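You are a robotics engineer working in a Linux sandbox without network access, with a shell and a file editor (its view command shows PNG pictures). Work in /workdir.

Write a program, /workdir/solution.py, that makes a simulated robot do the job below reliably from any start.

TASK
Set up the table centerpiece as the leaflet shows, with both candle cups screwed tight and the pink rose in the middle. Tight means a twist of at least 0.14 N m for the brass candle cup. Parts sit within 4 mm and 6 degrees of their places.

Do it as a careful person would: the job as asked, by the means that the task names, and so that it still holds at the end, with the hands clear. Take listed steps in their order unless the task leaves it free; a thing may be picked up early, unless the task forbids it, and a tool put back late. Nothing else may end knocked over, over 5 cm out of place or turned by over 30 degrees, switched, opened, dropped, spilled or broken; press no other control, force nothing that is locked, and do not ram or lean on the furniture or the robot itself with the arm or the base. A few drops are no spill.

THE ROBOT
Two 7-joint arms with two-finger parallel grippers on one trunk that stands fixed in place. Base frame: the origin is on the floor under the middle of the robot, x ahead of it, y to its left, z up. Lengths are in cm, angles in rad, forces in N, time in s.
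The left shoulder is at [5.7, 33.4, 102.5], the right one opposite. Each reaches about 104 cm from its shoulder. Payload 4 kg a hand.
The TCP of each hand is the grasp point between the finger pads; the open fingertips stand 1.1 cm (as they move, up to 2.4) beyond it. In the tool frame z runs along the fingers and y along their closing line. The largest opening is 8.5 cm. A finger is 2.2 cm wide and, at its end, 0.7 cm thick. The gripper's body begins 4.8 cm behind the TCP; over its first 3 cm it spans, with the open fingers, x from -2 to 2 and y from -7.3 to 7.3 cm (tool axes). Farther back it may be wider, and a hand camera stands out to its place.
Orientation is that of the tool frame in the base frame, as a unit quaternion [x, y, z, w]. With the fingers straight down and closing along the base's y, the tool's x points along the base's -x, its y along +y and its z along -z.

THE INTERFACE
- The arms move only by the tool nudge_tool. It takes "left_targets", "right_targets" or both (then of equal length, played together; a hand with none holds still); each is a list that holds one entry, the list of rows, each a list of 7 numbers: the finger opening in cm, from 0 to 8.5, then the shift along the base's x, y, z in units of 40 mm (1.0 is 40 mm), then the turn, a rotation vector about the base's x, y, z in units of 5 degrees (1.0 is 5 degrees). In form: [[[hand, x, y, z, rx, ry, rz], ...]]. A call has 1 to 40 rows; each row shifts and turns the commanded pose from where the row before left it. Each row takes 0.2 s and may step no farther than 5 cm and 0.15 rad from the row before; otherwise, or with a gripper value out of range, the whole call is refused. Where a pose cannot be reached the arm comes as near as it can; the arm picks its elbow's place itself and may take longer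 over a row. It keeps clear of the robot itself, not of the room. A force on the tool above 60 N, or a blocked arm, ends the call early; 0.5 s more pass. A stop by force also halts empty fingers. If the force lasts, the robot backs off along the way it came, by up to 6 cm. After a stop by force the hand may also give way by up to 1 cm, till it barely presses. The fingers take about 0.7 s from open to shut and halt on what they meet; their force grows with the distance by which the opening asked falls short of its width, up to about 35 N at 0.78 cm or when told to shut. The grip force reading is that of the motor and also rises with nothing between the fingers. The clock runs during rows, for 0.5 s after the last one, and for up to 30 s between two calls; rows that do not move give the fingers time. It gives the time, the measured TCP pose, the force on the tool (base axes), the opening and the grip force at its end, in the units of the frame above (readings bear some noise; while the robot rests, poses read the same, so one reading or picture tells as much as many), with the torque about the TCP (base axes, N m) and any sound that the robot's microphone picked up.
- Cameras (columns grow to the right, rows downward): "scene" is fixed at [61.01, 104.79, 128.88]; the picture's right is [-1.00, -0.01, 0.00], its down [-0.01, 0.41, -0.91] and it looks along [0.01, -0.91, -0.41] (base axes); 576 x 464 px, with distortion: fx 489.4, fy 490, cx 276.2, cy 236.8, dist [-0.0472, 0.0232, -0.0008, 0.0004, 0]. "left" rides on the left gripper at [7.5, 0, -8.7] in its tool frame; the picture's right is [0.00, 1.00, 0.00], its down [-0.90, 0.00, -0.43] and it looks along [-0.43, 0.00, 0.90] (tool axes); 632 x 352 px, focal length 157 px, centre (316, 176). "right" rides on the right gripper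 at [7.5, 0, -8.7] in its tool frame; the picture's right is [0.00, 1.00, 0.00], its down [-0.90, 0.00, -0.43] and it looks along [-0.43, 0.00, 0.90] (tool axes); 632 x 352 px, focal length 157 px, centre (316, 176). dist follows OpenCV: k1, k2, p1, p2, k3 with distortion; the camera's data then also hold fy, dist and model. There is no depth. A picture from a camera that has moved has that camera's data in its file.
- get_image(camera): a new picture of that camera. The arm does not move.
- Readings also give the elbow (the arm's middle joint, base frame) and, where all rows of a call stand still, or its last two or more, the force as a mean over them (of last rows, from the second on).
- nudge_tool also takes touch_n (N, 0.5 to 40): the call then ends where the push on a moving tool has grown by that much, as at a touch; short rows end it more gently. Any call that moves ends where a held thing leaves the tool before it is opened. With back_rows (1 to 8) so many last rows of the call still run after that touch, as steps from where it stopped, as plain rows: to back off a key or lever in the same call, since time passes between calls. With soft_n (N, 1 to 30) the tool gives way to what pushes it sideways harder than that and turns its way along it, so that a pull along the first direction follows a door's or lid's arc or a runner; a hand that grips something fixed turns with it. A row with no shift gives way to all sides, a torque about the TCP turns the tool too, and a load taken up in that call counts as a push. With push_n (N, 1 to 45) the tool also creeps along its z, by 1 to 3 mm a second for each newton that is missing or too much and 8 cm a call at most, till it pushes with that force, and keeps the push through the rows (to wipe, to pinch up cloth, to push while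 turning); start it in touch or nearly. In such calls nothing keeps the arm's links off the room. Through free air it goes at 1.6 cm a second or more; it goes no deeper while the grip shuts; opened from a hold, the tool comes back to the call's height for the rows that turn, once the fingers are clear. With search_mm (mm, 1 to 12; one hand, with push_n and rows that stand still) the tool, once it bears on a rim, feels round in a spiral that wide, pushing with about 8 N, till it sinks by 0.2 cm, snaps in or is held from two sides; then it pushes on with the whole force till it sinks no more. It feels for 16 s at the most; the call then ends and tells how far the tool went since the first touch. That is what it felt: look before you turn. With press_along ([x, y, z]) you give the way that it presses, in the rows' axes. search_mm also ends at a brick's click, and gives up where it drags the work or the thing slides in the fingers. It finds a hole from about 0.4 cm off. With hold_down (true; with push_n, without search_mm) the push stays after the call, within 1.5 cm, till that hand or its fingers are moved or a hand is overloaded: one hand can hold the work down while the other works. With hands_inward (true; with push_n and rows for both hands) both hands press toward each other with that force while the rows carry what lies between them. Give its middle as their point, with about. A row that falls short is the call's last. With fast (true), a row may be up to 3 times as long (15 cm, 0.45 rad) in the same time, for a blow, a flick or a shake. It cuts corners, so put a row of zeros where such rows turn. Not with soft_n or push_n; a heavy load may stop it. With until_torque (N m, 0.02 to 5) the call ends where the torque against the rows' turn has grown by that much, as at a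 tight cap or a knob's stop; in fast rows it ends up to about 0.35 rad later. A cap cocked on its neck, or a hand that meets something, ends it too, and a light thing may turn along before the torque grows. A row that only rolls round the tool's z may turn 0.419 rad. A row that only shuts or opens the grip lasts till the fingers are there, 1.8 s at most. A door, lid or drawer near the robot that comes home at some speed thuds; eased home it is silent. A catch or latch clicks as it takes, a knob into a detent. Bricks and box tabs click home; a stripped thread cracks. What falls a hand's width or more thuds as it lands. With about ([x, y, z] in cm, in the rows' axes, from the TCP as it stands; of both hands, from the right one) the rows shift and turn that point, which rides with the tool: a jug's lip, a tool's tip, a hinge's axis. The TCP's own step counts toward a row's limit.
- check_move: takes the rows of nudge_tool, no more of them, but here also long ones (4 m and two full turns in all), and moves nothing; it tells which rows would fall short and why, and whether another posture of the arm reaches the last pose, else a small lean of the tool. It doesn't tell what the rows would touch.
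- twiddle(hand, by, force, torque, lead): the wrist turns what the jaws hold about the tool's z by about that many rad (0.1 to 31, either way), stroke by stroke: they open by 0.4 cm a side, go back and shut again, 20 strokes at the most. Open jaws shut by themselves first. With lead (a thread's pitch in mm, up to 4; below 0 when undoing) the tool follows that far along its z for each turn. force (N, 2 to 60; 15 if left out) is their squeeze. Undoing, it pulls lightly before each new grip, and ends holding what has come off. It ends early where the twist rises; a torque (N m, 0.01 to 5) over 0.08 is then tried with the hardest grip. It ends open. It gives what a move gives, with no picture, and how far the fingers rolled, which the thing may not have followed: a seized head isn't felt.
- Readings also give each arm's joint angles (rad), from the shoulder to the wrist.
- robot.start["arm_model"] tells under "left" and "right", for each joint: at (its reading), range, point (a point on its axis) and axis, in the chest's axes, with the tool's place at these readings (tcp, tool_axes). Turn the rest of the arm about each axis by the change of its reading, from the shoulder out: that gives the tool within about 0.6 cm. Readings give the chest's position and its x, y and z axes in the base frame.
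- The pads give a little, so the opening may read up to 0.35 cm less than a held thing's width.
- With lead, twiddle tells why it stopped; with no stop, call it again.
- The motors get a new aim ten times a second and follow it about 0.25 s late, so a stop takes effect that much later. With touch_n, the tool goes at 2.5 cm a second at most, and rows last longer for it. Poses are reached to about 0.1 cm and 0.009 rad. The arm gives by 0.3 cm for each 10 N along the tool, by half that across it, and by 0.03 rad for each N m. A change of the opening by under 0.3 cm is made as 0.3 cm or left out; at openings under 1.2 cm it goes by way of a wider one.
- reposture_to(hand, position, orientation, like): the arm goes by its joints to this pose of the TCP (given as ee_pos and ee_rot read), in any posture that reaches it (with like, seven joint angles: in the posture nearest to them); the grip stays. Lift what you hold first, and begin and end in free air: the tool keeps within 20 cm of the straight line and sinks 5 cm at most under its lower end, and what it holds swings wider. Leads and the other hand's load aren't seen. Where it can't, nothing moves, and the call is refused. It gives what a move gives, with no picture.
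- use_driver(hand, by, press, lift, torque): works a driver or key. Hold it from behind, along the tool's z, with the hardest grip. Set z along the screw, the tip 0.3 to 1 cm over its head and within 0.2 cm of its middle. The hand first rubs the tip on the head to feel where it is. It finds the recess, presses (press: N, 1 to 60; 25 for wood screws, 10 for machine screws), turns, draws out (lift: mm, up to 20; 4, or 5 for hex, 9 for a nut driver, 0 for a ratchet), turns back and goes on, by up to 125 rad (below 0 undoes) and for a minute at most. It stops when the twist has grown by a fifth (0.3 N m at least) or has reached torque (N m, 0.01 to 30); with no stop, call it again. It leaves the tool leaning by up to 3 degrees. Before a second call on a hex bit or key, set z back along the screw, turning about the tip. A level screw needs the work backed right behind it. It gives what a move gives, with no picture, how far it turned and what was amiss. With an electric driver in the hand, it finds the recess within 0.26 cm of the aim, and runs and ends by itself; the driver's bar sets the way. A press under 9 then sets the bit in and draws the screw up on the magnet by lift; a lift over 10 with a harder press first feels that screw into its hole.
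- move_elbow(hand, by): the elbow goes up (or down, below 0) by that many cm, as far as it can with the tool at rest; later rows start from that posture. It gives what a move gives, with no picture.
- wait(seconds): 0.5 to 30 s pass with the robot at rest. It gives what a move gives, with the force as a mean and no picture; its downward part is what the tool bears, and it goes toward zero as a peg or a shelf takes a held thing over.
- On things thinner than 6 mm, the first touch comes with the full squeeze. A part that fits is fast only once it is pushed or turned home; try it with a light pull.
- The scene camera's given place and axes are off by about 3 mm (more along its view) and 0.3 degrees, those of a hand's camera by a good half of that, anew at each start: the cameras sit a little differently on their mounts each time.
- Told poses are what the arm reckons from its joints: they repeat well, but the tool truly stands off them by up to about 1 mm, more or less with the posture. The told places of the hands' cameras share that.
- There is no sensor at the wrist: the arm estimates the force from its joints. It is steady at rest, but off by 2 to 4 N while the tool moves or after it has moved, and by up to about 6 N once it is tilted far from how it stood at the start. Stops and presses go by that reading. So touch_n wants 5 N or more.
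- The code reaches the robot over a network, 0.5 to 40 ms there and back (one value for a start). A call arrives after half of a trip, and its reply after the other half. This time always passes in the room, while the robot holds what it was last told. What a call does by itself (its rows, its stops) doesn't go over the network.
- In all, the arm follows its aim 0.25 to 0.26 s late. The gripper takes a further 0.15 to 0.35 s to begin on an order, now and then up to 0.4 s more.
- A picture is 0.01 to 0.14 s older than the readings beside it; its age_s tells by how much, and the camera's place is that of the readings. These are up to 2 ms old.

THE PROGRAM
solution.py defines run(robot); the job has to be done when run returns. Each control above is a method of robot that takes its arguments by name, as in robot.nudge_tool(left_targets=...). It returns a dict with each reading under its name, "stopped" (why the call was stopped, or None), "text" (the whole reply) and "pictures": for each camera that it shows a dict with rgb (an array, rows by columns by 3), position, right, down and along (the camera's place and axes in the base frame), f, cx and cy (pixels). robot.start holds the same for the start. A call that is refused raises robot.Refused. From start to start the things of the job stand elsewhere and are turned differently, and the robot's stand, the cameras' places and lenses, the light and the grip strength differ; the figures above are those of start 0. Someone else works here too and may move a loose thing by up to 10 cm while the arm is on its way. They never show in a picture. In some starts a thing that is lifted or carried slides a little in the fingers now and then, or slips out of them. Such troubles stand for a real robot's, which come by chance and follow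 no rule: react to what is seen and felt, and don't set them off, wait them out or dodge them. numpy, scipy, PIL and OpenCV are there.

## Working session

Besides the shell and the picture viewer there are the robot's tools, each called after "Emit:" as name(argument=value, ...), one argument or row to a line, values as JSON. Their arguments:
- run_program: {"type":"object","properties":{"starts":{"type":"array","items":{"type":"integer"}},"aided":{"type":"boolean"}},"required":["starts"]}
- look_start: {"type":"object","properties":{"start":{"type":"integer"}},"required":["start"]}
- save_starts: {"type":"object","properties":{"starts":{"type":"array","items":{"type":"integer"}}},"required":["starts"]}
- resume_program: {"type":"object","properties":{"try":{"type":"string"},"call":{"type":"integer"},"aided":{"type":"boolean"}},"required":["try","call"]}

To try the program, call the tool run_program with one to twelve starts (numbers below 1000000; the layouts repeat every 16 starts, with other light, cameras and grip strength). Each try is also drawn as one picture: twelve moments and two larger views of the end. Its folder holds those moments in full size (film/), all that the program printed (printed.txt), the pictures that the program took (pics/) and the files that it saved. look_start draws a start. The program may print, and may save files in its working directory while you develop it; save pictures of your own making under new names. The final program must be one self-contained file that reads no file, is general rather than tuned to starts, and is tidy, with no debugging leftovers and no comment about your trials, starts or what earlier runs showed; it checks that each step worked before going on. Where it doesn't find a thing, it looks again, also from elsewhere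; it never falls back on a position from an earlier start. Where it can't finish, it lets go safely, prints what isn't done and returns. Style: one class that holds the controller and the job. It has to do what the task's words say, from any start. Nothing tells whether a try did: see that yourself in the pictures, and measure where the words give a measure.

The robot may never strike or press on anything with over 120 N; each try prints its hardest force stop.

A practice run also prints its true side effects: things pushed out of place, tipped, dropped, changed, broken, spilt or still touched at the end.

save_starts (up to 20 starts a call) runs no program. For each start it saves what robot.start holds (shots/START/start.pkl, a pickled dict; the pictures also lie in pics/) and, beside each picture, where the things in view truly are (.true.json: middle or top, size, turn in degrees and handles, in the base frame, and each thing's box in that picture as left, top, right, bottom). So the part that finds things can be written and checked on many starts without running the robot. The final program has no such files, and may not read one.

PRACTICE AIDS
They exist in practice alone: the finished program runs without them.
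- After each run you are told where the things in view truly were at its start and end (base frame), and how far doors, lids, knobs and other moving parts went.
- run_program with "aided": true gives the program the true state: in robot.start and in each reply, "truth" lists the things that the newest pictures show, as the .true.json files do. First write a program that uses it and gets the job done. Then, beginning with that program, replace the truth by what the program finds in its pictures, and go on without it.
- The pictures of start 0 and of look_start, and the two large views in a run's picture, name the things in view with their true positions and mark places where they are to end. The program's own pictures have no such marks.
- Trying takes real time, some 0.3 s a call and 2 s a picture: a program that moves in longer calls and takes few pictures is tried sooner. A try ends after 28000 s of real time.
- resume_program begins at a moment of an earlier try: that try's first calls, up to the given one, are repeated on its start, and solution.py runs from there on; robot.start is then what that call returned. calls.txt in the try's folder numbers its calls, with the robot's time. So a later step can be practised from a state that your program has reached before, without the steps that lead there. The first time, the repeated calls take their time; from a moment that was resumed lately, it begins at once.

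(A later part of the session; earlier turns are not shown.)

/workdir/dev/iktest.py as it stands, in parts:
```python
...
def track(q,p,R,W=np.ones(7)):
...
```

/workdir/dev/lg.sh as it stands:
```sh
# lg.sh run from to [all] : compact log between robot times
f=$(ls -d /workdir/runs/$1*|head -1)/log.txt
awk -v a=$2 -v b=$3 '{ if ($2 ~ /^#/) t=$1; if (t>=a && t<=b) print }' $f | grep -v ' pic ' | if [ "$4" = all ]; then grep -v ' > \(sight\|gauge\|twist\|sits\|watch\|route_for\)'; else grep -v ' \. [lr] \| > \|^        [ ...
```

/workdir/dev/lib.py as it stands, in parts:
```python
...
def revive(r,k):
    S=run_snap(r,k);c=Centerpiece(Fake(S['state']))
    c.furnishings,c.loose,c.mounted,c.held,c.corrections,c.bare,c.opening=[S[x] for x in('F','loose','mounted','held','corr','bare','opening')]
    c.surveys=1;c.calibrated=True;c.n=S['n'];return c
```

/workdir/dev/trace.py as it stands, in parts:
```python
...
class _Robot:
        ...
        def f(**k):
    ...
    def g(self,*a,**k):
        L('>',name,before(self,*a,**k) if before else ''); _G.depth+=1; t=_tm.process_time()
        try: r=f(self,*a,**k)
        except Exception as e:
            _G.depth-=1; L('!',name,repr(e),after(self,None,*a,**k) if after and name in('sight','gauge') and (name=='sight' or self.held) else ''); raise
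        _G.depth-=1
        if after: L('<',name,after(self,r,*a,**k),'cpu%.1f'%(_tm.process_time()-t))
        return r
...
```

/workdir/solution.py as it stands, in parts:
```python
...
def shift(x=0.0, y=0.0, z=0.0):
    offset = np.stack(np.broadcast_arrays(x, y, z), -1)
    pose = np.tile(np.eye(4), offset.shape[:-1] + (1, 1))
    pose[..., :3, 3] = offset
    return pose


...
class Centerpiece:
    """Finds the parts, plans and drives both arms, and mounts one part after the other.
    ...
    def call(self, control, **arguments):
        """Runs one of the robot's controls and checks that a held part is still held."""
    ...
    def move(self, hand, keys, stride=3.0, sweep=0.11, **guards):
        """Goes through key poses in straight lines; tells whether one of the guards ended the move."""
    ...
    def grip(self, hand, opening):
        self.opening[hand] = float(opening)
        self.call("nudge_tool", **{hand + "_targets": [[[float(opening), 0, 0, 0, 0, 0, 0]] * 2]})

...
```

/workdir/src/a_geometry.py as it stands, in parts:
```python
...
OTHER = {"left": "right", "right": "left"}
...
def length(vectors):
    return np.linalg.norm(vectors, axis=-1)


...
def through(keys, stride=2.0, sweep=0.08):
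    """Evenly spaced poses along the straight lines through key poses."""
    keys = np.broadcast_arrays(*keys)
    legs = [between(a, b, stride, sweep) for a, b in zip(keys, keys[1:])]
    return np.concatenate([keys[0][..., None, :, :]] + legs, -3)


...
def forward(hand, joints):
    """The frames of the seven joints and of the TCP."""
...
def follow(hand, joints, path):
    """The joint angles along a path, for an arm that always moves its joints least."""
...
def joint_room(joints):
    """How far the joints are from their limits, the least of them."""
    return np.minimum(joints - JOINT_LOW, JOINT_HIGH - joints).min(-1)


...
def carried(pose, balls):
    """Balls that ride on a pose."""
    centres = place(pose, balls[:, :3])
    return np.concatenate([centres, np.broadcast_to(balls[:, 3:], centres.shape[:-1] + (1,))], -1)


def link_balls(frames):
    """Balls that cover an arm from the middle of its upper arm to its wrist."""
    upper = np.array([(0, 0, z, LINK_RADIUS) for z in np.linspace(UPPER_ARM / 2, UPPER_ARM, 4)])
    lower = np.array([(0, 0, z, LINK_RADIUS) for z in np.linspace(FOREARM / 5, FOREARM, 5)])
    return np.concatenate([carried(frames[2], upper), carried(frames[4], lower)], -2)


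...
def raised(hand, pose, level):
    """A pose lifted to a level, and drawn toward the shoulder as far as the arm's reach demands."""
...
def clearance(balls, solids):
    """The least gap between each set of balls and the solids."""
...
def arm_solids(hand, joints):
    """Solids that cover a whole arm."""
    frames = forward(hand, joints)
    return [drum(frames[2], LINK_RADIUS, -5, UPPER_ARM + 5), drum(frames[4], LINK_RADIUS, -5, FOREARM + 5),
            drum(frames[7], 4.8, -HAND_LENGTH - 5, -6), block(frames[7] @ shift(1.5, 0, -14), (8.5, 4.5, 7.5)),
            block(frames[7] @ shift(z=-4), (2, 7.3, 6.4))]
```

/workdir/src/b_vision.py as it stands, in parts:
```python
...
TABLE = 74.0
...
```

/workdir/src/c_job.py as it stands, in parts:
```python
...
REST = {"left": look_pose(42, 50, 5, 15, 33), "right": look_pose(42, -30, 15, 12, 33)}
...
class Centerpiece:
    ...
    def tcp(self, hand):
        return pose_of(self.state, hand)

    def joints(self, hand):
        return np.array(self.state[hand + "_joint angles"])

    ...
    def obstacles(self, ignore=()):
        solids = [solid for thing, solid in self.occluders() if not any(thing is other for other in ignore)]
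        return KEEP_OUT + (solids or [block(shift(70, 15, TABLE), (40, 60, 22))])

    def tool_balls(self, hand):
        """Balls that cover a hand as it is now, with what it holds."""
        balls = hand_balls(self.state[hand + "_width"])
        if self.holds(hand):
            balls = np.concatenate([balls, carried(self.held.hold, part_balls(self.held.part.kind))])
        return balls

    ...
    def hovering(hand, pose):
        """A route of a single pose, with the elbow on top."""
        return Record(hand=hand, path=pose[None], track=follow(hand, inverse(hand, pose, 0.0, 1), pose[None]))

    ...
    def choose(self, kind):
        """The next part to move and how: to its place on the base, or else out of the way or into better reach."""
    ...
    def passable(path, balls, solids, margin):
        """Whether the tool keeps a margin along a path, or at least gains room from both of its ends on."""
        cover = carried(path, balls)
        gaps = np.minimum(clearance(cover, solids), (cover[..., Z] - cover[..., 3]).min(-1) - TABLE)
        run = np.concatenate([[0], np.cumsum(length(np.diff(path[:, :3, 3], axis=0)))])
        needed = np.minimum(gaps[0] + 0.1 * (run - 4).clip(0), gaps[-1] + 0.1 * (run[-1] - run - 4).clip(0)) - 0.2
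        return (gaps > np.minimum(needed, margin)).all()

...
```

```bash
cd /workdir && sh dev/lg.sh 027_start7 302 303 all | tail -8 | cut -c1-150;  sh dev/lg.sh 027_start7 303 400 all | grep -A16 "< survey" | tail -5| cut -c1-150; sh dev/lg.sh 027_start7 895 950 all | cut -c1-220 | grep -v reposture; sh dev/lg.sh 027_start7 950 1300 | grep -v gauge | cut -c1-150
```

```text
 tube@[74.51 18.98 78.4] t0.0 ERR[0.01 -0.12 0.] 0.0 sup0.65 sc0.77
 tube@[91.58 27.24 78.4] t0.1 ERR[-0.02 -0.16 -0.] 0.1 sup0.66 sc0.71
 candle@[84.91 34.01 82.71] t0.1 ERR[0.01 -0.09 0.01] 0.1 sup0.98 sc0.81
 candle@[45.49 -0.87 82.71] t0.1 ERR[-0.01 -0.07 0.01] 0.1 sup0.84 sc0.76
 rose@[54.92 -9.53 75.17] t83.9 ERR[0.02 -0.23 -0.03] -0.1 sup0.82 sc0.84
 rose@[65.27 9.53 75.2] t84.1 ERR[-0.03 -0.07 -0.] 0.1 sup0.82 P sc0.78
 cup@[49.04 9.96 79.43] t0.0 ERR[0.04 -0.14 -0.07] 0.0 sup0.81 sc0.73
 302.3 #176 > survey 
 rose@[65.27 9.55 75.18] t84.0 ERR[-0.03 -0.05 -0.02] 0.0 sup0.89 P sc0.79
 rose@[28.59 11.84 83.41] t1.2 ERR[-0.11 -0.06 0.01] 0.2 sup0.37 sc0.54
 cup@[49.05 10.02 79.42] t0.0 ERR[0.05 -0.08 -0.08] 0.0 sup0.77 sc0.73
 364.2 #223 > choose cup
 364.2 #223 < choose left cup@[46.66 33.6 75.86] t0.0 ERR[-0.04 -0. 0.06] 0.0 sup0.86 -> -15.5 h2.6 t0 c0.4 arc180
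 897.3 #598 . l 9 [54.11 25.3 98.93] w1.75 F [0.6 -2.7 -1.5] T [0.27 -0.06 0.18] 
 900.6 #601 . l 9 [64.04 7.2 98.98] w1.75 F [-2.1 -0.1 -2.] T [0. -0.27 0.02] 
 904.0 #604 . l 9 [76.14 21.37 99.02] w1.75 F [0.2 -3. -1.6] T [0.34 -0.05 0.16] 
 907.2 #607 . l 8 [84.03 37.34 98.9] w1.75 F [-0.4 -3.5 -2.4] T [0.38 -0.1 0.23] 
 910.4 #610 . l 7 [74.02 47.28 99.08] w1.75 F [-0.3 -3.8 -2.7] T [0.27 -0.24 0.35] 
 913.4 #613 . l 7 [60.08 47.3 99.] w1.75 F [0.3 -3.2 -2.7] T [0.32 -0.12 0.23] 
 918.0 #616 . l 15 [41.96 50.06 113.01] w1.75 F [0.1 -1. -2.1] T [0.18 0. -0.03] 
 918.0 #617 < sits True candle@[64. 37.18 86.56] t0.0 ERR[0. 0.08 -0.04] 0.0 sup0.85
 918.0 #617 < sits True tube@[53.16 17.47 79.56] t0.0 ERR[-0.04 -0.03 -0.04] 0.0 sup0.58
 918.0 #617 < sits True tube@[56.53 23.6 79.56] t0.0 ERR[0.03 0. -0.04] 0.0 sup0.55
 918.0 #617 < sits True tube@[59.9 29.73 79.56] t0.0 ERR[0. 0.03 -0.04] 0.0 sup0.56
 918.0 #617 < sits True cup@[49.06 10.02 79.41] t0.0 ERR[0.06 -0.08 -0.09] 0.0 sup0.67
 918.0 #617 < survey False
 base@[56.52 23.6 76.2] t0.0 ERR[0.02 0. 0.] 0.2 sup0.71 sc0.70
 rack@[81.65 44.02 75.84] t0.0 sup0.95 sc0.69
 rack@[37.11 5.44 75.77] t0.0 sup0.82 sc0.58
 leaflet@[80.5 2.5 87.25] t0.0 sup-1.00 sc0.54
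 rose@[54.94 -9.49 75.17] t83.8 ERR[0.04 -0.19 -0.03] -0.2 sup0.83 sc0.84
 rose@[65.31 9.55 75.19] t84.0 ERR[0.01 -0.05 -0.01] 0.0 sup0.77 P sc0.70
 cup@[49.06 10.02 79.41] t0.0 ERR[0.06 -0.08 -0.09] 0.0 sup0.67 sc0.73
 cup@[64. 37.18 79.41] t0.0 ERR[0. -0.02 -0.09] 0.0 sup0.76 sc0.68
 tube@[59.9 29.73 79.56] t0.0 ERR[0. 0.03 -0.04] 0.0 sup0.56 sc0.71
 tube@[56.53 23.6 79.56] t0.0 ERR[0.03 0. -0.04] 0.0 sup0.55 sc0.79
 tube@[53.16 17.47 79.56] t0.0 ERR[-0.04 -0.03 -0.04] 0.0 sup0.58 sc0.81
 candle@[64. 37.18 86.56] t0.0 ERR[0. 0.08 -0.04] 0.0 sup0.85 sc0.79
 918.0 #617 < route_for_held 15.5 c0.7 arc0
 918.0 #617 > mount 
 928.5 #618 . l 23 [48.95 10.89 96.82] w1.75 F [-1.1 -2.7 -1.9] T [0.09 -0.03 0.29] 
 933.2 #619 . r 20 [47.72 -2.89 92.67] w4.80 F [-1.6 -0.5 1.1] T [-0.08 0.18 -0.07] 
 933.2 #619 < watch True
 933.2 #622 < gauge True candle@[49.1 9.99 94.78] t0.6 ERR[-0. -0.01 0.88] -0.4 sup0.77 h8.9 t60 | seen candle@[49.1 9.99 94.78] t0.6 ERR[-0. -0.01 0.88] -0.4 sup-1.00 | base@[56.48 23.66 76.21] t0.0 ERR[-0.02 0.06 0.01]
 935.2 #623 . l 4 {'touch_n': 9} [48.88 11.04 93.79] w1.75 F [-2.4 -6. -0.6] T [0.37 -0.14 0.53] 
 936.5 #624 . l 3 {'touch_n': 9} [49. 11.02 92.] w1.75 F [-1.7 -3.2 -0.4] T [0.24 -0.07 0.47] 
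 936.5 #627 < gauge True candle@[49.05 10.05 89.35] t1.4 ERR[-0.05 0.05 0.35] -0.6 sup0.79 h9.5 t59 | seen candle@[49.05 10.05 89.35] t1.4 ERR[-0.05 0.05 0.35] -0.6 sup-1.00 | base@[56.47 23.7 76.21] t0.0 ERR[-0.03 0.1 0
 937.8 #628 . l 2 {'touch_n': 9} [49.04 11.02 92.72] w1.75 F [-1.3 -3.5 -2.] T [-0.1 -0.02 0.34] 
 937.8 #631 < gauge False candle@[49.09 10.1 90.05] t0.4 ERR[-0.11 -0. 0.35] -0.6 sup0.82 h9.5 t59 | seen candle@[49.08 10.06 89.85] t0.2 ERR[-0.12 -0.04 0.15] -0.8 sup-1.00 | base@[56.47 23.7 76.21] t0.0 ERR[-0.03 0.1 0
 939.0 #632 . l 2 {'touch_n': 9} [48.98 11.06 91.88] w1.75 F [-1.4 -3. -1.6] T [-0.05 -0.05 0.35] 
 942.2 #633 . l 15 {'touch_n': 5.5} [48.94 11. 89.64] w1.75 F [-2.7 -4.8 1.7] T [0.51 -0.15 0.53] stopped in row 13 (left hand): the force on the tool changed 
 944.3 #634 . l 8 [49.04 11.01 93.42] w1.75 F [-0.8 -3.2 -1.7] T [0.05 -0.07 0.32] 
 945.2 #635 . l 2 {'touch_n': 9} [48.94 11. 92.62] w1.75 F [-1.1 -5. -1.7] T [0.22 -0.03 0.42] 
 945.2 #638 < gauge False candle@[48.98 10.1 89.94] t0.3 ERR[-0.12 0. 0.34] 0.3 sup0.82 h9.5 t59 | seen candle@[48.99 10.05 89.77] t0.5 ERR[-0.11 -0.05 0.17] 0.5 sup-1.00 | base@[56.45 23.73 76.21] t0.0 ERR[-0.05 0.13 0.
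 946.4 #639 . l 2 {'touch_n': 9} [49. 11.05 91.93] w1.75 F [-1.4 -4.3 -1.7] T [0.15 -0.07 0.45] 
 949.8 #640 . l 15 {'touch_n': 5.5} [48.96 10.99 89.63] w1.75 F [-1.7 -4.7 -0.8] T [0.07 0.06 0.39] stopped in row 14 (left hand): the force on the tool changed 
 990.4 #684 ! mount RuntimeError('the candle does not go into its place') 
1055.0 #732 < sits True candle@[63.95 37.18 86.59] t0.0 ERR[-0.05 -0.02 -0.01] 0.0 sup0.81
1055.0 #732 < sits True tube@[53.11 17.46 79.59] t0.0 ERR[-0.09 -0.04 -0.01] 0.0 sup0.66
1055.0 #732 < sits True tube@[56.48 23.59 79.59] t0.0 ERR[-0.02 -0.01 -0.01] 0.0 sup0.62
1055.0 #732 < sits True tube@[59.85 29.73 79.59] t0.0 ERR[-0.05 0.03 -0.01] 0.0 sup0.63
1055.0 #732 < sits True cup@[49.01 10.01 79.44] t0.0 ERR[0.01 -0.09 -0.06] 0.0 sup0.66
1055.0 #732 < survey False
1110.7 #774 < sits True candle@[63.98 37.17 86.56] t0.0 ERR[-0.02 -0.03 -0.04] 0.0 sup0.90
1110.7 #774 < sits True tube@[53.14 17.46 79.56] t0.0 ERR[-0.06 -0.04 -0.04] 0.0 sup0.64
1110.7 #774 < sits True tube@[56.51 23.59 79.56] t0.0 ERR[0.01 -0.01 -0.04] 0.0 sup0.64
1110.7 #774 < sits True tube@[59.89 29.72 79.56] t0.0 ERR[-0.01 0.02 -0.04] 0.0 sup0.60
1110.7 #774 < sits True cup@[49.05 10.01 79.41] t0.0 ERR[0.05 -0.09 -0.09] 0.0 sup0.65
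1110.7 #774 < survey False
1110.7 #774 ! route_for_held RuntimeError('there is no place within reach for the held candle') 
1177.3 #824 < sits True candle@[63.98 37.22 86.58] t0.0 ERR[-0.02 0.02 -0.02] 0.0 sup0.90
1177.3 #824 < sits True tube@[53.14 17.5 79.58] t0.0 ERR[-0.06 -0. -0.02] 0.0 sup0.62
1177.3 #824 < sits True tube@[56.51 23.63 79.58] t0.0 ERR[0.01 0.03 -0.02] 0.0 sup0.56
1177.3 #824 < sits True tube@[59.88 29.77 79.58] t0.0 ERR[-0.02 0.07 -0.02] 0.0 sup0.56
1177.3 #824 < sits True cup@[49.05 10.05 79.43] t0.0 ERR[0.05 -0.05 -0.07] 0.0 sup0.70
1177.3 #824 < survey True
1177.3 #824 ! route_for_held RuntimeError('there is no place within reach for the held candle') 
1177.3 #824 ! route_for_held RuntimeError('there is no place within reach for the held candle') 
```

```bash
cd /workdir && sh dev/lg.sh 027_start7 690 790 all | cut -c1-250 | grep -v reposture | awk '/choose candle/{c++} c>=1' | head -64;  grep -h "< sight" runs/027_start*/log.txt | sed 's/.*< sight //; s/@.*ERR/ /' | sed 's/cpu.*//' | awk '{k=$1; s=substr($NF,4)+0; if(!(k in m)||s<m[k])m[k]=s} END{for(k in m)print k,m[k]}'
```

```text
 709.1 #446 > choose candle
 709.1 #446 < choose left candle@[84.9 34.03 82.71] t0.0 ERR[-0. -0.07 0.01] 0.0 sup0.98 -> 15.5 h8.4 t60 c0.8 arc0
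 709.1 #446 > pick 
 714.8 #447 . r 23 [42.03 -30.14 107.03] w4.80 F [-0.1 0.4 0.] T [-0.05 0.15 0.12] 
 717.5 #448 . l 11 [78.79 32.68 94.33] w3.80 F [1.2 -2.5 -1.6] T [0.46 -0.18 0.11] 
 717.5 #450 < sight candle@[84.92 34.01 82.71] t0.0 ERR[0.02 -0.09 0.01] 0.0 sup0.97
 718.9 #451 . l 4 [78.82 32.69 87.31] w3.80 F [0.2 -3.4 -0.8] T [0.54 -0.12 0.39] 
 718.9 #453 < sight candle@[84.92 34.03 82.72] t0.0 ERR[0.02 -0.07 0.02] 0.0 sup0.92
 720.0 #454 . l 2 [80.04 32.96 86.6] w3.80 F [1.4 -4.3 -3.4] T [0.57 -0.39 0.49] 
 722.5 #455 . l 10 {'touch_n': 9} [83.89 33.8 84.35] w3.80 F [2.7 -2.7 -1.8] T [0.33 -0.14 0.32] 
 724.0 #456 . l 2 [83.88 33.82 84.34] w1.80 F [2.7 -2.8 -2.1] T [0.38 -0.18 0.35] 
 725.7 #457 . l 6 [83.81 33.77 88.36] w1.80 F [1. -2.5 -2.7] T [0.34 -0.16 0.24] 
 727.0 #458 . l 4 [83.88 33.8 93.27] w1.80 F [2.5 -4.1 -3.] T [0.55 -0.13 0.31] 
 727.0 #458 < route_for_held 15.5 c0.7 arc0
 727.0 #458 > mount 
 731.4 #459 . l 19 [48.81 11.07 96.9] w1.80 F [-1. -2.8 -3.2] T [-0.04 -0.03 0.29] 
 736.0 #460 . r 20 [47.67 -2.9 92.74] w4.80 F [-1.4 -0.2 3.6] T [-0.37 0.03 -0.16] 
 736.0 #460 < watch True
 736.0 #463 < gauge False candle@[48.95 10.03 95.29] t0.2 ERR[-0.05 -0.07 0.29] 0.2 sup0.82 h8.4 t60 | seen candle@[48.91 10.12 95.28] t0.8 ERR[-0.09 0.02 0.28] 0.8 sup-1.00 | base@[56.48 23.62 76.2] t0.0 ERR[-0.02 0.02 -0.] 0.3 s
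 738.2 #464 . l 4 {'touch_n': 9} [48.93 11.07 93.29] w1.80 F [-0.5 -4.8 -1.3] T [0.31 0. 0.24] 
 739.4 #465 . l 3 {'touch_n': 9} [48.91 11.1 91.65] w1.80 F [-0.6 -2.7 -0.4] T [0.2 -0.16 0.39] 
 739.4 #468 < gauge False candle@[49.05 10.05 90.03] t0.3 ERR[-0.05 -0.05 0.23] 0.3 sup0.77 h8.4 t60 | seen candle@[49.01 10.03 89.91] t0.9 ERR[-0.09 -0.07 0.11] 0.9 sup-1.00 | base@[56.47 23.66 76.2] t0.0 ERR[-0.03 0.06 -0.] 0.4 
 740.7 #469 . l 2 {'touch_n': 9} [48.93 11.06 90.82] w1.80 F [-1.6 -3.5 -0.2] T [0.19 -0.09 0.47] 
 744.1 #470 . l 15 {'touch_n': 5.5} [48.92 11.06 88.63] w1.80 F [-2.8 -5.2 0.1] T [0.41 -0.15 0.62] stopped in row 14 (left hand): the force on the tool changed 
 746.2 #471 . l 8 [48.85 11.06 92.34] w1.80 F [-1.5 -3.2 -3.] T [0.01 -0.11 0.38] 
 747.1 #472 . l 2 {'touch_n': 9} [48.94 11.19 91.62] w1.80 F [-3.5 -4.7 -2.4] T [0.18 -0.21 0.73] 
 747.1 #475 < gauge False candle@[49.08 10.13 90.01] t0.5 ERR[-0.02 -0.07 0.41] 0.5 sup0.77 h8.4 t60 | seen candle@[49.04 10.12 89.78] t0.5 ERR[-0.06 -0.08 0.18] 0.5 sup-1.00 | base@[56.46 23.71 76.2] t0.0 ERR[-0.04 0.11 0.] 0.4 s
 748.3 #476 . l 2 {'touch_n': 9} [48.96 11.03 90.85] w1.80 F [-2.3 -4.4 -2.1] T [0.13 -0.11 0.58] 
 751.6 #477 . l 15 {'touch_n': 5.5} [48.92 11.15 88.62] w1.80 F [-1.5 -5.6 -1.1] T [-0.03 -0.14 0.53] stopped in row 14 (left hand): the force on the tool changed 
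 753.8 #478 . l 8 [48.92 11.18 92.39] w1.80 F [-2. -4.9 -3.2] T [-0.02 -0.16 0.37] 
 754.7 #479 . l 2 {'touch_n': 9} [48.89 10.95 91.57] w1.80 F [-2. -4. 0.2] T [0.42 -0.1 0.45] 
 754.7 #482 < gauge False candle@[49.03 9.9 89.95] t0.3 ERR[0.03 -0. 0.35] -0.7 sup0.75 h8.4 t60 | seen candle@[48.98 9.92 89.74] t0.4 ERR[-0.02 0.02 0.14] -0.6 sup-1.00 | base@[56.46 23.73 76.2] t0.0 ERR[-0.04 0.13 0.] 0.4 sup0.6
 755.9 #483 . l 2 {'touch_n': 9} [48.71 11.03 90.82] w1.80 F [-2. -3.9 -1.5] T [0.2 -0.11 0.43] 
 759.1 #484 . l 15 {'touch_n': 5.5} [48.88 11.01 88.64] w1.80 F [-1.6 -3.3 1.6] T [0.45 0. 0.51] stopped in row 13 (left hand): the force on the tool changed 
 761.2 #485 . l 8 [48.84 11.06 92.4] w1.80 F [0. -3.6 -3.3] T [-0.02 0.04 0.1] 
 762.1 #486 . l 2 {'touch_n': 9} [49.04 11.33 91.58] w1.80 F [-3. -3.9 -1.8] T [0.2 -0.13 0.51] 
 762.1 #489 < gauge False candle@[49.17 10.29 89.95] t0.3 ERR[-0.03 -0.01 0.35] 0.3 sup0.75 h8.4 t60 | seen candle@[49.13 10.29 89.8] t0.5 ERR[-0.07 -0.01 0.2] 0.5 sup-1.00 | base@[56.46 23.74 76.2] t0.0 ERR[-0.04 0.14 0.] 0.5 sup
 763.3 #490 . l 2 {'touch_n': 9} [49.07 11.3 90.85] w1.80 F [-2.1 -5.2 -3.4] T [0.01 -0.12 0.58] 
 764.8 #491 . l 15 {'touch_n': 5.5} [48.97 11.24 90.39] w1.80 F [-2.9 -3.8 -3.4] T [0.01 0.05 0.34] stopped in row 5 (left hand): the force on the tool changed 
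 766.1 #492 . l 4 [49. 11.29 92.39] w1.80 F [-1.4 -3.4 -2.2] T [0.04 -0.06 0.27] 
 767.0 #493 . l 2 {'touch_n': 9} [49.05 11.06 91.56] w1.80 F [-1.4 -2.8 -0.2] T [0.2 -0.08 0.44] 
 767.0 #496 < gauge False candle@[49.19 10.02 89.93] t0.4 ERR[-0.01 -0.08 0.43] 0.4 sup0.77 h8.4 t60 | seen candle@[49.14 10.01 89.72] t0.4 ERR[-0.06 -0.09 0.22] 0.4 sup-1.00 | base@[56.45 23.75 76.21] t0.0 ERR[-0.05 0.15 0.01] 0.
 768.2 #497 . l 2 {'touch_n': 9} [49.02 10.95 90.85] w1.80 F [-1.9 -3.6 -0.8] T [0.3 -0.18 0.58] 
 771.7 #498 . l 15 {'touch_n': 5.5} [48.98 11.03 88.61] w1.80 F [-0.7 -4.3 -0.7] T [0.24 0.06 0.32] stopped in row 15 (left hand): the force on the tool changed 
 773.8 #499 . l 8 [48.97 11.01 92.37] w1.80 F [-1.1 -2.8 -2.8] T [-0.07 0.01 0.29] 
 774.7 #500 . l 2 {'touch_n': 9} [48.86 11.39 91.58] w1.80 F [-0.2 -4.3 -2.1] T [0.02 0.04 0.24] 
 774.7 #503 < gauge False candle@[48.99 10.34 89.96] t0.1 ERR[-0.01 -0.06 0.36] 0.1 sup0.75 h8.4 t60 | seen candle@[48.94 10.36 89.77] t0.9 ERR[-0.06 -0.04 0.17] 0.9 sup-1.00 | base@[56.46 23.75 76.21] t0.0 ERR[-0.04 0.15 0.01] 0.
 775.9 #504 . l 2 {'touch_n': 9} [48.8 11.34 90.82] w1.80 F [-1.3 -3.9 -1.9] T [-0.02 -0.06 0.34] 
 777.1 #505 . l 15 {'touch_n': 5.5} [48.82 11.33 90.8] w1.80 F [-1.8 -4. -0.9] T [0.03 -0.08 0.39] stopped in row 3 (left hand): the force on the tool changed 
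 778.4 #506 . l 4 [48.78 11.35 92.34] w1.80 F [-2. -5.5 -3.6] T [-0.02 -0.11 0.55] 
 779.4 #507 . l 2 {'touch_n': 9} [49.12 11.12 91.61] w1.80 F [-2.4 -3.5 -1.6] T [0.06 0. 0.6] 
 779.4 #510 < gauge False candle@[49.26 10.07 89.99] t0.0 ERR[-0.04 -0.03 0.39] -1.0 sup0.76 h8.4 t60 | seen candle@[49.23 10.08 89.83] t1.2 ERR[-0.07 -0.02 0.23] 0.2 sup-1.00 | base@[56.45 23.77 76.21] t0.0 ERR[-0.05 0.17 0.01] 0
 780.6 #511 . l 2 {'touch_n': 9} [49.12 11.27 90.82] w1.80 F [-2.4 -5. -1.7] T [0.13 0.02 0.63] 
 781.8 #512 . l 15 {'touch_n': 5.5} [49.12 11.27 90.79] w1.80 F [-3.4 -4.4 -1.2] T [0.09 -0.09 0.74] stopped in row 3 (left hand): the force on the tool changed 
 783.1 #513 . l 4 [49.1 11.28 92.45] w1.80 F [-1.4 -3.8 -2.2] T [0.02 0.02 0.4] 
 784.0 #514 . l 2 {'touch_n': 9} [48.72 11.16 91.54] w1.80 F [-1.4 -4.8 -3.2] T [0.03 -0.07 0.41] 
 784.0 #517 < gauge False candle@[48.85 10.11 89.92] t0.1 ERR[-0.05 -0.09 0.42] -0.9 sup0.75 h8.4 t60 | seen candle@[48.81 10.16 89.81] t1.3 ERR[-0.09 -0.04 0.31] 0.3 sup-1.00 | base@[56.46 23.76 76.21] t0.0 ERR[-0.04 0.16 0.01] 0
 785.2 #518 . l 2 {'touch_n': 9} [48.7 11.18 90.84] w1.80 F [-2.1 -4.3 -1.4] T [0.2 -0.12 0.46] 
 786.6 #519 . l 15 {'touch_n': 5.5} [48.78 11.14 90.45] w1.80 F [-2.5 -5.9 -1.1] T [0.29 -0.21 0.49] stopped in row 5 (left hand): the force on the tool changed 
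 788.0 #520 . l 4 [48.69 11.21 92.37] w1.80 F [-0.8 -3.6 -3.5] T [-0.12 -0.18 0.27] 
 789.5 #521 . l 5 [48.91 11.23 96.4] w1.80 F [-2.1 -3.7 -2.] T [0.18 -0.2 0.38] 
 789.5 #521 ! mount RuntimeError('the candle does not go into its place') 
 789.5 #521 > survey 
rose 0.6
candle 0.9
tube 0.57
cup 0.84
```

```bash
cd /workdir && sh dev/lg.sh 027_start0 720 900 all | cut -c1-170 | grep -v '^ [a-z]*@' | awk '/choose rose/{c++} c>=1' | tail -60 | head -60; sh dev/lg.sh 027_start5 700 1000 all | cut -c1-170 | grep -B14 -A8 "no clear way" | head -60
```

```text
 834.6 #532 > choose rose
 834.6 #532 < choose left rose@[66.66 -6.18 75.16] t84.0 ERR[0.16 -0.08 -0.04] 0.0 sup0.82 -> 0.0 h12.0 t72 c2.2 arc0
 834.6 #532 > pick 
 840.9 #533 . l 23 [41.99 50.03 107.02] w3.85 F [0.6 -0.7 0.7] T [0.06 0.12 -0.02] 
 840.9 #533 ! pick RuntimeError('the right arm has no clear way') 
 840.9 #533 > survey 
 840.9 #533 ! survey RuntimeError('the right arm has no clear way') 
 840.9 #533 > survey 
 840.9 #533 ! survey RuntimeError('the right arm has no clear way') 
 840.9 #533 > survey 
 840.9 #533 ! survey RuntimeError('the right arm has no clear way') 
 840.9 #533 > give_up 
 848.4 #534 . l 3 [41.99 49.96 106.98] w3.85 F [0. 1.9 0.6] T [-0.29 0. -0.12] 
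 851.6 #533 . l 23 {'touch_n': 5.5} [56.65 21.01 87.99] w0.40 F [0.1 0.1 -0.1] T [0.34 0.27 -0.04] stopped in row 23 (left hand): the force on the tool changed 
 851.6 #533 > let_go 
 853.1 #534 . l 2 [56.65 21.01 87.99] w3.00 F [0. 0.3 -0.7] T [0.36 0.29 -0.06] 
 854.8 #535 . l 6 [55.02 26.8 88.65] w3.00 F [-0.1 -1.4 -0.9] T [0.36 0.1 0.06] 
 855.7 #536 . l 2 [55. 26.69 93.69] w3.00 F [-2. -1.8 -2.6] T [0.21 0.2 0.22] 
 855.7 #539 < sits True rose@[57.14 19.47 84.44] t0.0 ERR[0.54 -0.43 -0.16] -4.0 sup0.61
 855.7 #539 > choose rose
 855.7 #539 < choose left rose@[54.78 0.05 75.16] t83.8 ERR[-0.02 -0.05 -0.04] -0.2 sup0.79 -> 0.0 h12.0 t84 c1.9 arc0
 855.7 #539 > pick 
 860.6 #540 . r 16 [41.93 -30.04 107.01] w3.00 F [2.1 0.7 -1.4] T [-0.14 0.05 0.17] 
 866.1 #541 . l 24 [52.05 20.01 115.98] w3.00 F [2. 1. 0.] T [-0.07 0.36 -0.26] 
 868.6 #542 . l 9 [44.95 38.01 116.02] w3.00 F [1.3 0.4 -1.6] T [0. 0.21 -0.1] 
 871.2 #543 . l 9 [52.09 24.95 115.94] w3.00 F [0.5 2. 0.7] T [-0.18 0.25 -0.27] 
 874.7 #544 . l 14 [59.94 29.99 116.01] w3.00 F [1.6 1.2 -0.7] T [-0.14 0.28 -0.11] 
 874.7 #544 ! pick RuntimeError('the left arm has no clear way') 
 874.7 #544 > survey 
 878.1 #545 . l 14 [42.06 49.94 106.96] w3.00 F [0.2 -0.4 1.1] T [0.14 0.12 -0.08] 
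 879.6 #546 . r 5 [46.41 -23.97 105.04] w3.00 F [1.4 0. 1.6] T [-0.03 0.08 0.27] 
 882.5 #549 . r 7 [60.38 -25.98 104.92] w3.00 F [2.1 1.4 0.7] T [-0.28 0.15 0.17] 
 886.1 #552 . r 10 [58.3 -7.99 98.96] w3.00 F [0.6 0.6 0.7] T [-0.13 -0.14 0.16] 
 889.7 #555 . r 10 [44.36 -5.95 99.] w3.00 F [1.2 -0.4 0.9] T [-0.06 0.11 0.14] 
 893.7 #558 . r 11 [42.41 -28.01 99.01] w3.00 F [1.2 1.5 0.5] T [-0.4 0. 0.08] 
 896.7 #561 . r 7 [41.93 -30.03 107.03] w3.00 F [1.4 1.9 1.2] T [-0.43 0.06 0.25] 
--
 cup@[51.17 13.49 79.41] t0.0 ERR[0.07 -0.01 -0.09] 0.0 sup0.81 sc0.69
 tube@[66.9 29.58 79.56] t0.0 ERR[-0. -0.02 -0.04] 0.0 sup0.55 sc0.72
 tube@[62. 24.57 79.56] t0.0 ERR[0.1 -0.03 -0.04] 0.0 sup0.64 sc0.61
 tube@[57.11 19.57 79.56] t0.0 ERR[0.01 -0.03 -0.04] 0.0 sup0.76 sc0.79
 candle@[72.84 35.66 86.56] t0.0 ERR[0.04 0.06 -0.04] 0.0 sup0.82 sc0.76
 candle@[51.17 13.49 86.56] t0.0 ERR[0.07 -0.01 -0.04] 0.0 sup0.87 sc0.78
 rose@[57.11 19.57 84.46] t0.0 ERR[0.51 -0.33 -0.14] -4.0 sup0.43 sc0.60
 926.4 #587 > choose rose
 926.4 #587 < choose left rose@[54.78 0.09 75.2] t83.9 ERR[-0.02 -0.01 -0.] -0.1 sup0.80 -> 0.0 h12.0 t84 c1.7 arc0
 926.4 #587 > pick 
 938.4 #588 . l 18 [52.03 19.92 116.08] w3.00 F [0.8 0.3 0.1] T [0.06 0.28 -0.16] 
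 941.3 #589 . l 9 [45.03 38.01 116.03] w3.00 F [1.9 -0.7 1.1] T [0.12 0.55 -0.13] 
 943.8 #590 . l 9 [52.09 25. 115.96] w3.00 F [2. 1.1 0.] T [-0.02 0.49 -0.13] 
 947.4 #591 . l 14 [59.98 30. 115.94] w3.00 F [0.2 0.4 0.5] T [-0.01 0.14 -0.17] 
 947.4 #591 ! pick RuntimeError('the left arm has no clear way') 
 947.4 #591 > survey 
 950.5 #592 . l 13 [41.95 50.02 106.98] w3.00 F [0.7 -0.2 0.7] T [0.14 0.25 -0.14] 
 952.8 #593 . r 9 [48.41 -16.77 99.01] w3.00 F [1.5 2.3 3.2] T [-0.54 0.3 0.27] 
 956.4 #596 . r 10 [62.53 -18.83 109.99] w3.00 F [-1.3 0.4 0.1] T [-0.22 -0.4 0.15] 
 960.4 #599 . r 12 [60.43 -0.86 99.07] w3.00 F [2. 1.4 2.2] T [-0.32 0.22 0.16] 
 963.9 #602 . r 10 [46.45 1.18 99.11] w3.00 F [0.5 0.5 0.5] T [-0.18 -0.12 0.33] 
 967.8 #605 . r 11 [44.35 -20.81 98.98] w3.00 F [2.7 2.1 1.] T [-0.53 0.14 0.22] 
 971.0 #608 . r 8 [42.02 -30.09 106.99] w3.00 F [2.6 1.7 0.5] T [-0.29 0.21 0.01] 
```

```bash
cd /workdir && sh dev/lg.sh 027_start0 770 835 all | cut -c1-120 | grep -v '^ [a-z]*@\|gauge\|sight' | tail -42; cd dev; cat > t8.py <<'EOF'
from lib import *
def diag(c,route):
    hand=route.hand;solids=c.obstacles()+arm_solids(OTHER[hand],c.joints(OTHER[hand]))
    here,goal=c.tcp(hand),route.path[0]
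    print('joints',c.joints(hand),'goal',route.track[0],here[:3,3],here[:3,2],goal[:3,3],goal[:3,2])
    def why(track,path):
        fr=forward(hand,track);links=link_balls(fr);room=joint_room(track)
        gaps=[clearance(links,[s]).min() for s in solids]
        return 'err%.1f gap%.1f(%d/%d) tab%.1f jump%.2f room%.2f/%.2f'%(length(fr[7][:,:3,3]-path[:,:3,3]).max(),min(gaps),np.argmin(gaps),len(solids),(links[...,2]-links[...,3]).min()-TABLE,np.abs(np.diff(track,axis=0)).max(),room.min(),room[0])
    def tool(path):
        cover=carried(path,c.tool_balls(hand));g=np.array([clearance(cover,[s]) for s in solids]);return 'toolgap %.1f(%d) ends %.1f %.1f'%(g.min(),g.min(1).argmin(),g[:,0].min(),g[:,-1].min())
    for level in max(here[Z,3],goal[Z,3])+np.array([0,4,8,13,19,26]):
        path=through([here,raised(hand,here,level),raised(hand,goal,level),goal]);tr=follow(hand,c.joints(hand),path)
        print(' straight',round(level),c.passable(path,c.tool_balls(hand),solids,2.5),tool(path),why(tr,path))
    for level in max(here[Z,3],goal[Z,3],TABLE+28)+np.array([0,5,10,16]):
        up,down=through([here,raised(hand,here,level)]),through([goal,raised(hand,goal,level)])
        rise,descent=follow(hand,c.joints(hand),up),follow(hand,route.track[0],down)
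        swing=np.linspace(rise[-1],descent[-1],40);path=forward(hand,swing)[7];full=np.concatenate([up,path,down[::-1]])
        print(' swing',round(level),c.passable(full,c.tool_balls(hand),solids,3.5),tool(full),'|',why(rise,up),'|',why(swing,path),'|',why(descent,down))
if __name__=='__main__':
    c=revive('027_start0',532);diag(c,c.hovering('right',REST['right']))
    c=revive('027_start5',587);p=c.choose('rose');diag(c,p.pick)
EOF
python t8.py
```

```text
 770.9 #489 . l reposture_to [54. 25.61 109.99] w3.85 F [2.3 2.5 -0.2] T [-0.26 0.27 -0.41] 
 772.6 #490 . l reposture_to [52.63 24.14 116.92] w3.85 F [-0.1 2.1 -0.9] T [-0.24 0. -0.41] 
 774.4 #491 . l reposture_to [52.27 24.31 121.2] w3.85 F [0.4 0.6 0.5] T [0.02 0.09 -0.14] 
 776.0 #492 . l reposture_to [53.7 24.98 122.25] w3.85 F [2.3 0.1 -0.1] T [0.1 0.32 -0.21] 
 777.5 #493 . l reposture_to [56.82 24.52 119.78] w3.85 F [-0.5 0.8 0.3] T [-0.04 0.04 -0.15] 
 779.1 #494 . l reposture_to [60.5 21.88 114.63] w3.85 F [0.5 -0.2 2.3] T [0.19 0.22 -0.14] 
 780.7 #495 . l reposture_to [63.53 17.11 108.05] w3.85 F [-0.3 -0.6 -0.6] T [0.05 0. -0.02] 
 782.5 #496 . l reposture_to [65.04 10.68 101.96] w3.85 F [1.2 1.5 0.5] T [-0.17 0.32 -0.15] 
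 783.4 #497 . l 1 [64.98 10.71 99.] w3.85 F [0.2 -1.4 1.6] T [0.26 0.07 -0.01] 
 786.7 #500 . l 9 [77.15 24.76 98.98] w3.85 F [-1.3 0.7 -0.7] T [-0.06 -0.26 -0.2] 
 790.3 #503 . l 10 [85.06 40.7 99.04] w3.85 F [0.5 -0.5 1.5] T [0.16 0.26 -0.17] 
 793.4 #506 . l 7 [75.03 50.66 98.94] w3.85 F [-1.3 0.3 1.4] T [0.13 -0.03 -0.1] 
 796.3 #509 . l 7 [61.03 50.77 99.06] w3.85 F [2. 0. -0.1] T [0.03 0.32 -0.26] 
 800.5 #512 . l 13 [41.98 50.02 106.98] w3.85 F [0. -0.1 -0.8] T [0.07 0.01 -0.16] 
 800.5 #513 < sits True rose@[74.93 24.58 84.5] t0.0 ERR[-0.17 -0.42 -0.1] -7.0 sup0.33
 800.5 #513 < sits True candle@[58.53 9.18 86.6] t0.0 ERR[0.13 -0.02 0.] 0.0 sup0.90
 800.5 #513 < sits True candle@[81.13 30.4 86.6] t0.0 ERR[0.13 0.1 -0.] 0.0 sup0.87
 800.5 #513 < sits True tube@[64.73 15. 79.6] t0.0 ERR[0.13 0. 0.] 0.0 sup0.71
 800.5 #513 < sits True tube@[69.83 19.79 79.6] t0.0 ERR[0.13 0.09 -0.] 0.0 sup0.75
 800.5 #513 < survey True
 800.5 #513 < route_for_held -7.0 c1.5 arc0
 800.5 #513 > mount 
 810.2 #514 . r 22 [63.24 15.54 102.68] w0.40 F [-0.1 1.8 3.4] T [0.6 0.43 0.09] 
 815.4 #515 . l 23 [62.58 35.2 93.48] w3.85 F [1.9 1.3 2.9] T [0.3 0.17 -0.12] 
 815.4 #515 < watch True
 817.6 #519 . r 4 {'touch_n': 9} [63.07 15.44 99.14] w0.40 F [-1.4 2.9 1.] T [0.41 0.06 0.] 
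 818.9 #520 . r 3 {'touch_n': 9} [63.07 15.46 97.39] w0.40 F [-2. 1.9 2.4] T [0.55 0.19 0.11] 
 820.1 #524 . r 2 {'touch_n': 9} [63.07 15.43 96.69] w0.40 F [0.1 1.3 1.3] T [0.53 0.1 0.14] 
 825.2 #525 . r 23 {'touch_n': 5.5} [63.06 15.47 92.12] w0.40 F [-1.7 2.3 0.3] T [0.46 -0.08 0.1] 
 830.5 #526 . r 23 {'touch_n': 5.5} [63.07 15.51 88.01] w0.40 F [0.1 1.3 0.8] T [0.39 -0.02 0.09] stopped in row 23 (rig
 830.5 #526 > let_go 
 832.0 #527 . r 2 [63.07 15.51 88.02] w2.99 F [0.1 1.6 0.2] T [0.42 -0.01 0.08] 
 833.7 #528 . r 5 [57.41 17.11 88.58] w2.99 F [0.5 1. 2.1] T [0.54 0.15 0.02] 
 834.6 #529 . r 2 [57.36 17.25 93.6] w2.99 F [-1.1 4. 1.] T [0.41 0.01 -0.36] 
 834.6 #532 < sits True rose@[64.64 14.94 84.49] t0.0 ERR[-0.36 0.44 -0.11] -7.0 sup0.70
 834.6 #532 > choose rose
 834.6 #532 < choose left rose@[66.66 -6.18 75.16] t84.0 ERR[0.16 -0.08 -0.04] 0.0 sup0.82 -> 0.0 h12.0 t72 c2.2 arc0
 834.6 #532 > pick 
joints [ 1.29  1.21  0.17  1.08  1.41  1.36 -2.27] goal [ 0.04 -0.02  0.    1.82 -0.05  1.13  0.24] [57.36 17.25 93.6 ] [ 0.95 -0.29 -0.1 ] [ 42. -30. 107.] [ 0.2   0.05 -0.98]
 straight 107 True toolgap 3.4(23) ends 3.4 11.8 err0.0 gap0.8(0/29) tab17.4 jump0.17 room0.57/0.68
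 straight 111 True toolgap 3.4(23) ends 3.4 11.8 err0.0 gap0.8(0/29) tab17.4 jump0.15 room0.64/0.68
 straight 115 True toolgap 3.4(23) ends 3.4 11.8 err0.0 gap0.8(0/29) tab17.4 jump0.14 room0.63/0.68
 straight 120 True toolgap 3.4(23) ends 3.4 11.8 err0.0 gap0.8(0/29) tab17.4 jump0.12 room0.49/0.68
 straight 126 True toolgap 3.4(23) ends 3.4 11.8 err0.0 gap0.8(0/29) tab17.4 jump0.12 room0.29/0.68
 straight 133 True toolgap 3.4(23) ends 3.4 11.8 err0.0 gap0.8(0/29) tab17.4 jump0.15 room0.03/0.68
 swing 107 True toolgap 3.4(23) ends 3.4 11.8 | err0.0 gap0.8(0/29) tab17.4 jump0.04 room0.65/0.68 | err0.0 gap1.4(0/29) tab30.8 jump0.06 room0.65/0.65 | err0.0 gap8.5(2/29) tab44.2 jump0.00 room0.71/0.71
 swing 112 True toolgap 3.4(23) ends 3.4 11.8 | err0.0 gap0.8(0/29) tab17.4 jump0.04 room0.64/0.68 | err0.0 gap1.3(0/29) tab35.6 jump0.06 room0.64/0.64 | err0.0 gap8.5(2/29) tab44.2 jump0.05 room0.71/0.71
 swing 117 True toolgap 3.4(23) ends 3.4 11.8 | err0.0 gap0.8(0/29) tab17.4 jump0.05 room0.62/0.68 | err0.0 gap1.2(0/29) tab36.4 jump0.05 room0.59/0.62 | err0.0 gap8.4(2/29) tab44.2 jump0.06 room0.59/0.71
 swing 123 True toolgap 3.4(23) ends 3.4 11.8 | err0.0 gap0.8(0/29) tab17.4 jump0.05 room0.60/0.68 | err0.0 gap1.2(0/29) tab37.0 jump0.05 room0.40/0.60 | err0.0 gap8.4(2/29) tab44.2 jump0.07 room0.40/0.71
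joints [-1.64  0.21 -1.3   1.75  0.14  1.09  0.23] goal [ 0.5   0.96  0.    0.82 -0.06  1.56 -1.9 ] [ 41.99  49.99 106.93] [ 0.26  0.02 -0.97] [56.9   2.93 89.92] [-0.2   0.04 -0.98]
 straight 107 True toolgap 7.6(21) ends 42.2 7.6 err0.0 gap16.7(0/29) tab33.8 jump0.16 room-0.01/0.78
 straight 111 True toolgap 7.6(21) ends 42.2 7.6 err0.0 gap16.5(0/29) tab33.7 jump0.15 room-0.08/0.78
 straight 115 True toolgap 7.3(21) ends 42.2 7.6 err0.0 gap16.4(0/29) tab33.6 jump0.15 room-0.15/0.78
 straight 120 True toolgap 6.9(21) ends 42.2 7.6 err0.0 gap16.2(0/29) tab33.5 jump0.15 room-0.24/0.78
 straight 126 True toolgap 6.5(21) ends 42.2 7.6 err0.0 gap16.0(0/29) tab33.5 jump0.14 room-0.35/0.78
 straight 133 True toolgap 6.1(21) ends 42.2 7.6 err0.0 gap15.9(0/29) tab33.7 jump0.14 room-0.50/0.78
 swing 107 True toolgap 7.6(21) ends 42.2 7.6 | err0.0 gap20.0(0/29) tab43.8 jump0.00 room0.78/0.78 | err0.0 gap14.6(0/29) tab36.5 jump0.06 room0.02/0.78 | err0.0 gap14.5(0/29) tab35.3 jump0.08 room0.02/0.48
 swing 112 True toolgap 7.5(21) ends 42.2 7.6 | err0.0 gap19.1(0/29) tab43.8 jump0.05 room0.78/0.78 | err0.0 gap14.3(0/29) tab37.8 jump0.06 room-0.07/0.80 | err0.0 gap14.3(0/29) tab35.3 jump0.08 room-0.07/0.48
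 swing 117 True toolgap 7.1(21) ends 42.2 7.6 | err0.0 gap19.0(0/29) tab43.8 jump0.05 room0.64/0.78 | err0.0 gap14.1(0/29) tab39.0 jump0.06 room-0.15/0.64 | err0.0 gap14.1(0/29) tab35.3 jump0.08 room-0.15/0.48
 swing 123 True toolgap 6.7(21) ends 42.2 7.6 | err0.0 gap19.0(0/29) tab43.8 jump0.07 room0.44/0.78 | err0.0 gap13.9(0/29) tab40.4 jump0.06 room-0.27/0.44 | err0.0 gap13.9(0/29) tab35.3 jump0.09 room-0.27/0.48
```

```bash
cd /workdir && cat > dev/ex2.py <<'EOF'


def run(robot):
    np.set_printoptions(precision=2, suppress=True)
    c=Centerpiece(robot);h='left';c.opening[h]=0.0
    def tr(tag):
        T=robot.get_image(camera='scene')['truth']
        print(tag,c.tcp(h)[:3,3],np.round(c.state[h+'_ft_force'],1),[(u['centre'],u['tilt'],u['foot_top_z'][0]) for u in T if ('silk' in u['name'] or 'tube' in u['name']) and abs(u['centre'][1]-13.4)<2 and abs(u['centre'][0]-72)<2])
    tr('start')
    p=c.tcp(h)
    c.move(h,[shift(0.07,0.0,88.08-p[2,3])@p],stride=0.2)
    c.call('wait',seconds=1);tr('down')
    c.grip(h,1.3);tr('open')
    c.call('wait',seconds=3);tr('wait')
    c.grip(h,3.0);c.call('wait',seconds=10);tr('wide')
    c.move(h,[c.tcp(h)@shift(z=-6)],stride=1);c.call('wait',seconds=30);tr('back')
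EOF
cat src/*.py dev/ex2.py > solution.py
```

```text
(no output)
```

Emit:
resume_program(
  try="027_start1",
  call=407,
  aided=true,
)

```text
start 1: the program ran to its end; ended at 723 s after 14 calls; force stops 0; side effects: none; picture: runs/028_start1/film.png
truly, at the start (base frame, cm): centerpiece base middle [67.3, 8.5, 76.2], turned -135.0 degrees; glass tube vase middle [67.2, 31.7, 78.4], turned -79.0 degrees; white silk rose middle [39.7, 6.3, 75.2], turned -66.0 degrees; glass tube vase middle [101.8, 25.2, 78.4], turned 49.0 degrees; pink silk rose middle [69.6, -6.2, 75.8], turned -21.0 degrees; glass tube vase middle [79.7, 6.9, 78.4], turned 57.0 degrees; white silk rose middle [48.1, -11.8, 83.4], turned -60.0 degrees; red taper candle middle [96.7, 18.2, 82.7], turned -137.0 degrees; red taper candle middle [57.1, -22.6, 82.7], turned -140.0 degrees; brass candle cup middle [72.5, -5.7, 75.8], turned 46.0 degrees; brass candle cup middle [60.6, 15.6, 75.8], turned -152.0 degrees; rose holder middle [50.4, -14.5, 75.8], turned -140.0 degrees
truly, at the end (base frame, cm): centerpiece base middle [67.1, 8.5, 76.2], turned -136.0 degrees; glass tube vase middle [62.1, 3.6, 79.6], turned -106.0 degrees; white silk rose middle [39.7, 6.3, 75.2], turned -66.0 degrees; glass tube vase middle [72.1, 13.4, 79.6], turned 22.0 degrees; pink silk rose middle [69.3, -5.3, 75.2], turned -17.0 degrees; glass tube vase middle [67.1, 8.5, 79.6], turned 66.0 degrees; white silk rose middle [71.6, 13.6, 84.6], turned -16.0 degrees; red taper candle middle [55.9, -2.3, 86.6], turned -177.0 degrees; red taper candle middle [78.2, 19.2, 86.6], turned -60.0 degrees; brass candle cup middle [78.2, 19.3, 79.5], turned 115.0 degrees; brass candle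 cup middle [56.0, -2.3, 79.5], turned 172.0 degrees; vase holder middle [89.5, 25.8, 75.8], turned -137.0 degrees; rose holder middle [50.4, -14.5, 75.8], turned -140.0 degrees; centerpiece leaflet middle [90.5, -14.1, 87.3], turned -142.0 degrees
start [70.74 14.32 92.08] [-0.3  0.3 -0.3] [([72.1, 13.4, 79.6], 0, 75.2), ([72.1, 13.2, 88.6], 0, 79.8)]
down [70.85 14.3  88.14] [0.6 1.9 0.5] [([72.1, 13.4, 79.6], 0, 75.2), ([72.2, 13.2, 84.7], 0, 75.9)]
open [70.85 14.31 88.14] [0.4 2.  0.5] [([72.1, 13.4, 79.6], 0, 75.2), ([71.6, 13.6, 84.6], 5, 75.6)]
wait [70.85 14.3  88.14] [0.3 2.  0.5] [([72.1, 13.4, 79.6], 0, 75.2), ([71.6, 13.6, 84.6], 6, 75.6)]
wide [70.85 14.31 88.14] [0.4 1.9 0.6] [([72.1, 13.4, 79.6], 0, 75.2), ([71.6, 13.6, 84.6], 6, 75.6)]
back [66.26 18.18 88.76] [ 0.4  0.3 -0.9] [([72.1, 13.4, 79.6], 0, 75.2), ([71.6, 13.6, 84.6], 6, 75.6)]
```

```bash
cd /workdir && python - <<'EOF'
s=open('dev/ex2.py').read()
i=s.index("    p=c.tcp(h)")
s=s[:i]+'''    p=c.tcp(h)
    c.move(h,[shift(0.0,0.17,88.2-p[2,3])@p],stride=0.2)
    c.call('wait',seconds=1);tr('down')
    c.move(h,[shift(z=-0.2)@c.tcp(h)],stride=0.04)
    c.call('wait',seconds=1);tr('touch')
    c.grip(h,1.3);tr('open')
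    c.call('wait',seconds=3);tr('wait')
    c.grip(h,3.0);c.call('wait',seconds=10);tr('wide')
    c.move(h,[c.tcp(h)@shift(z=-6)],stride=1);c.call('wait',seconds=30);tr('back')
'''
open('dev/ex2.py','w').write(s)
EOF
cat src/*.py dev/ex2.py > solution.py
```

```text
(no output)
```

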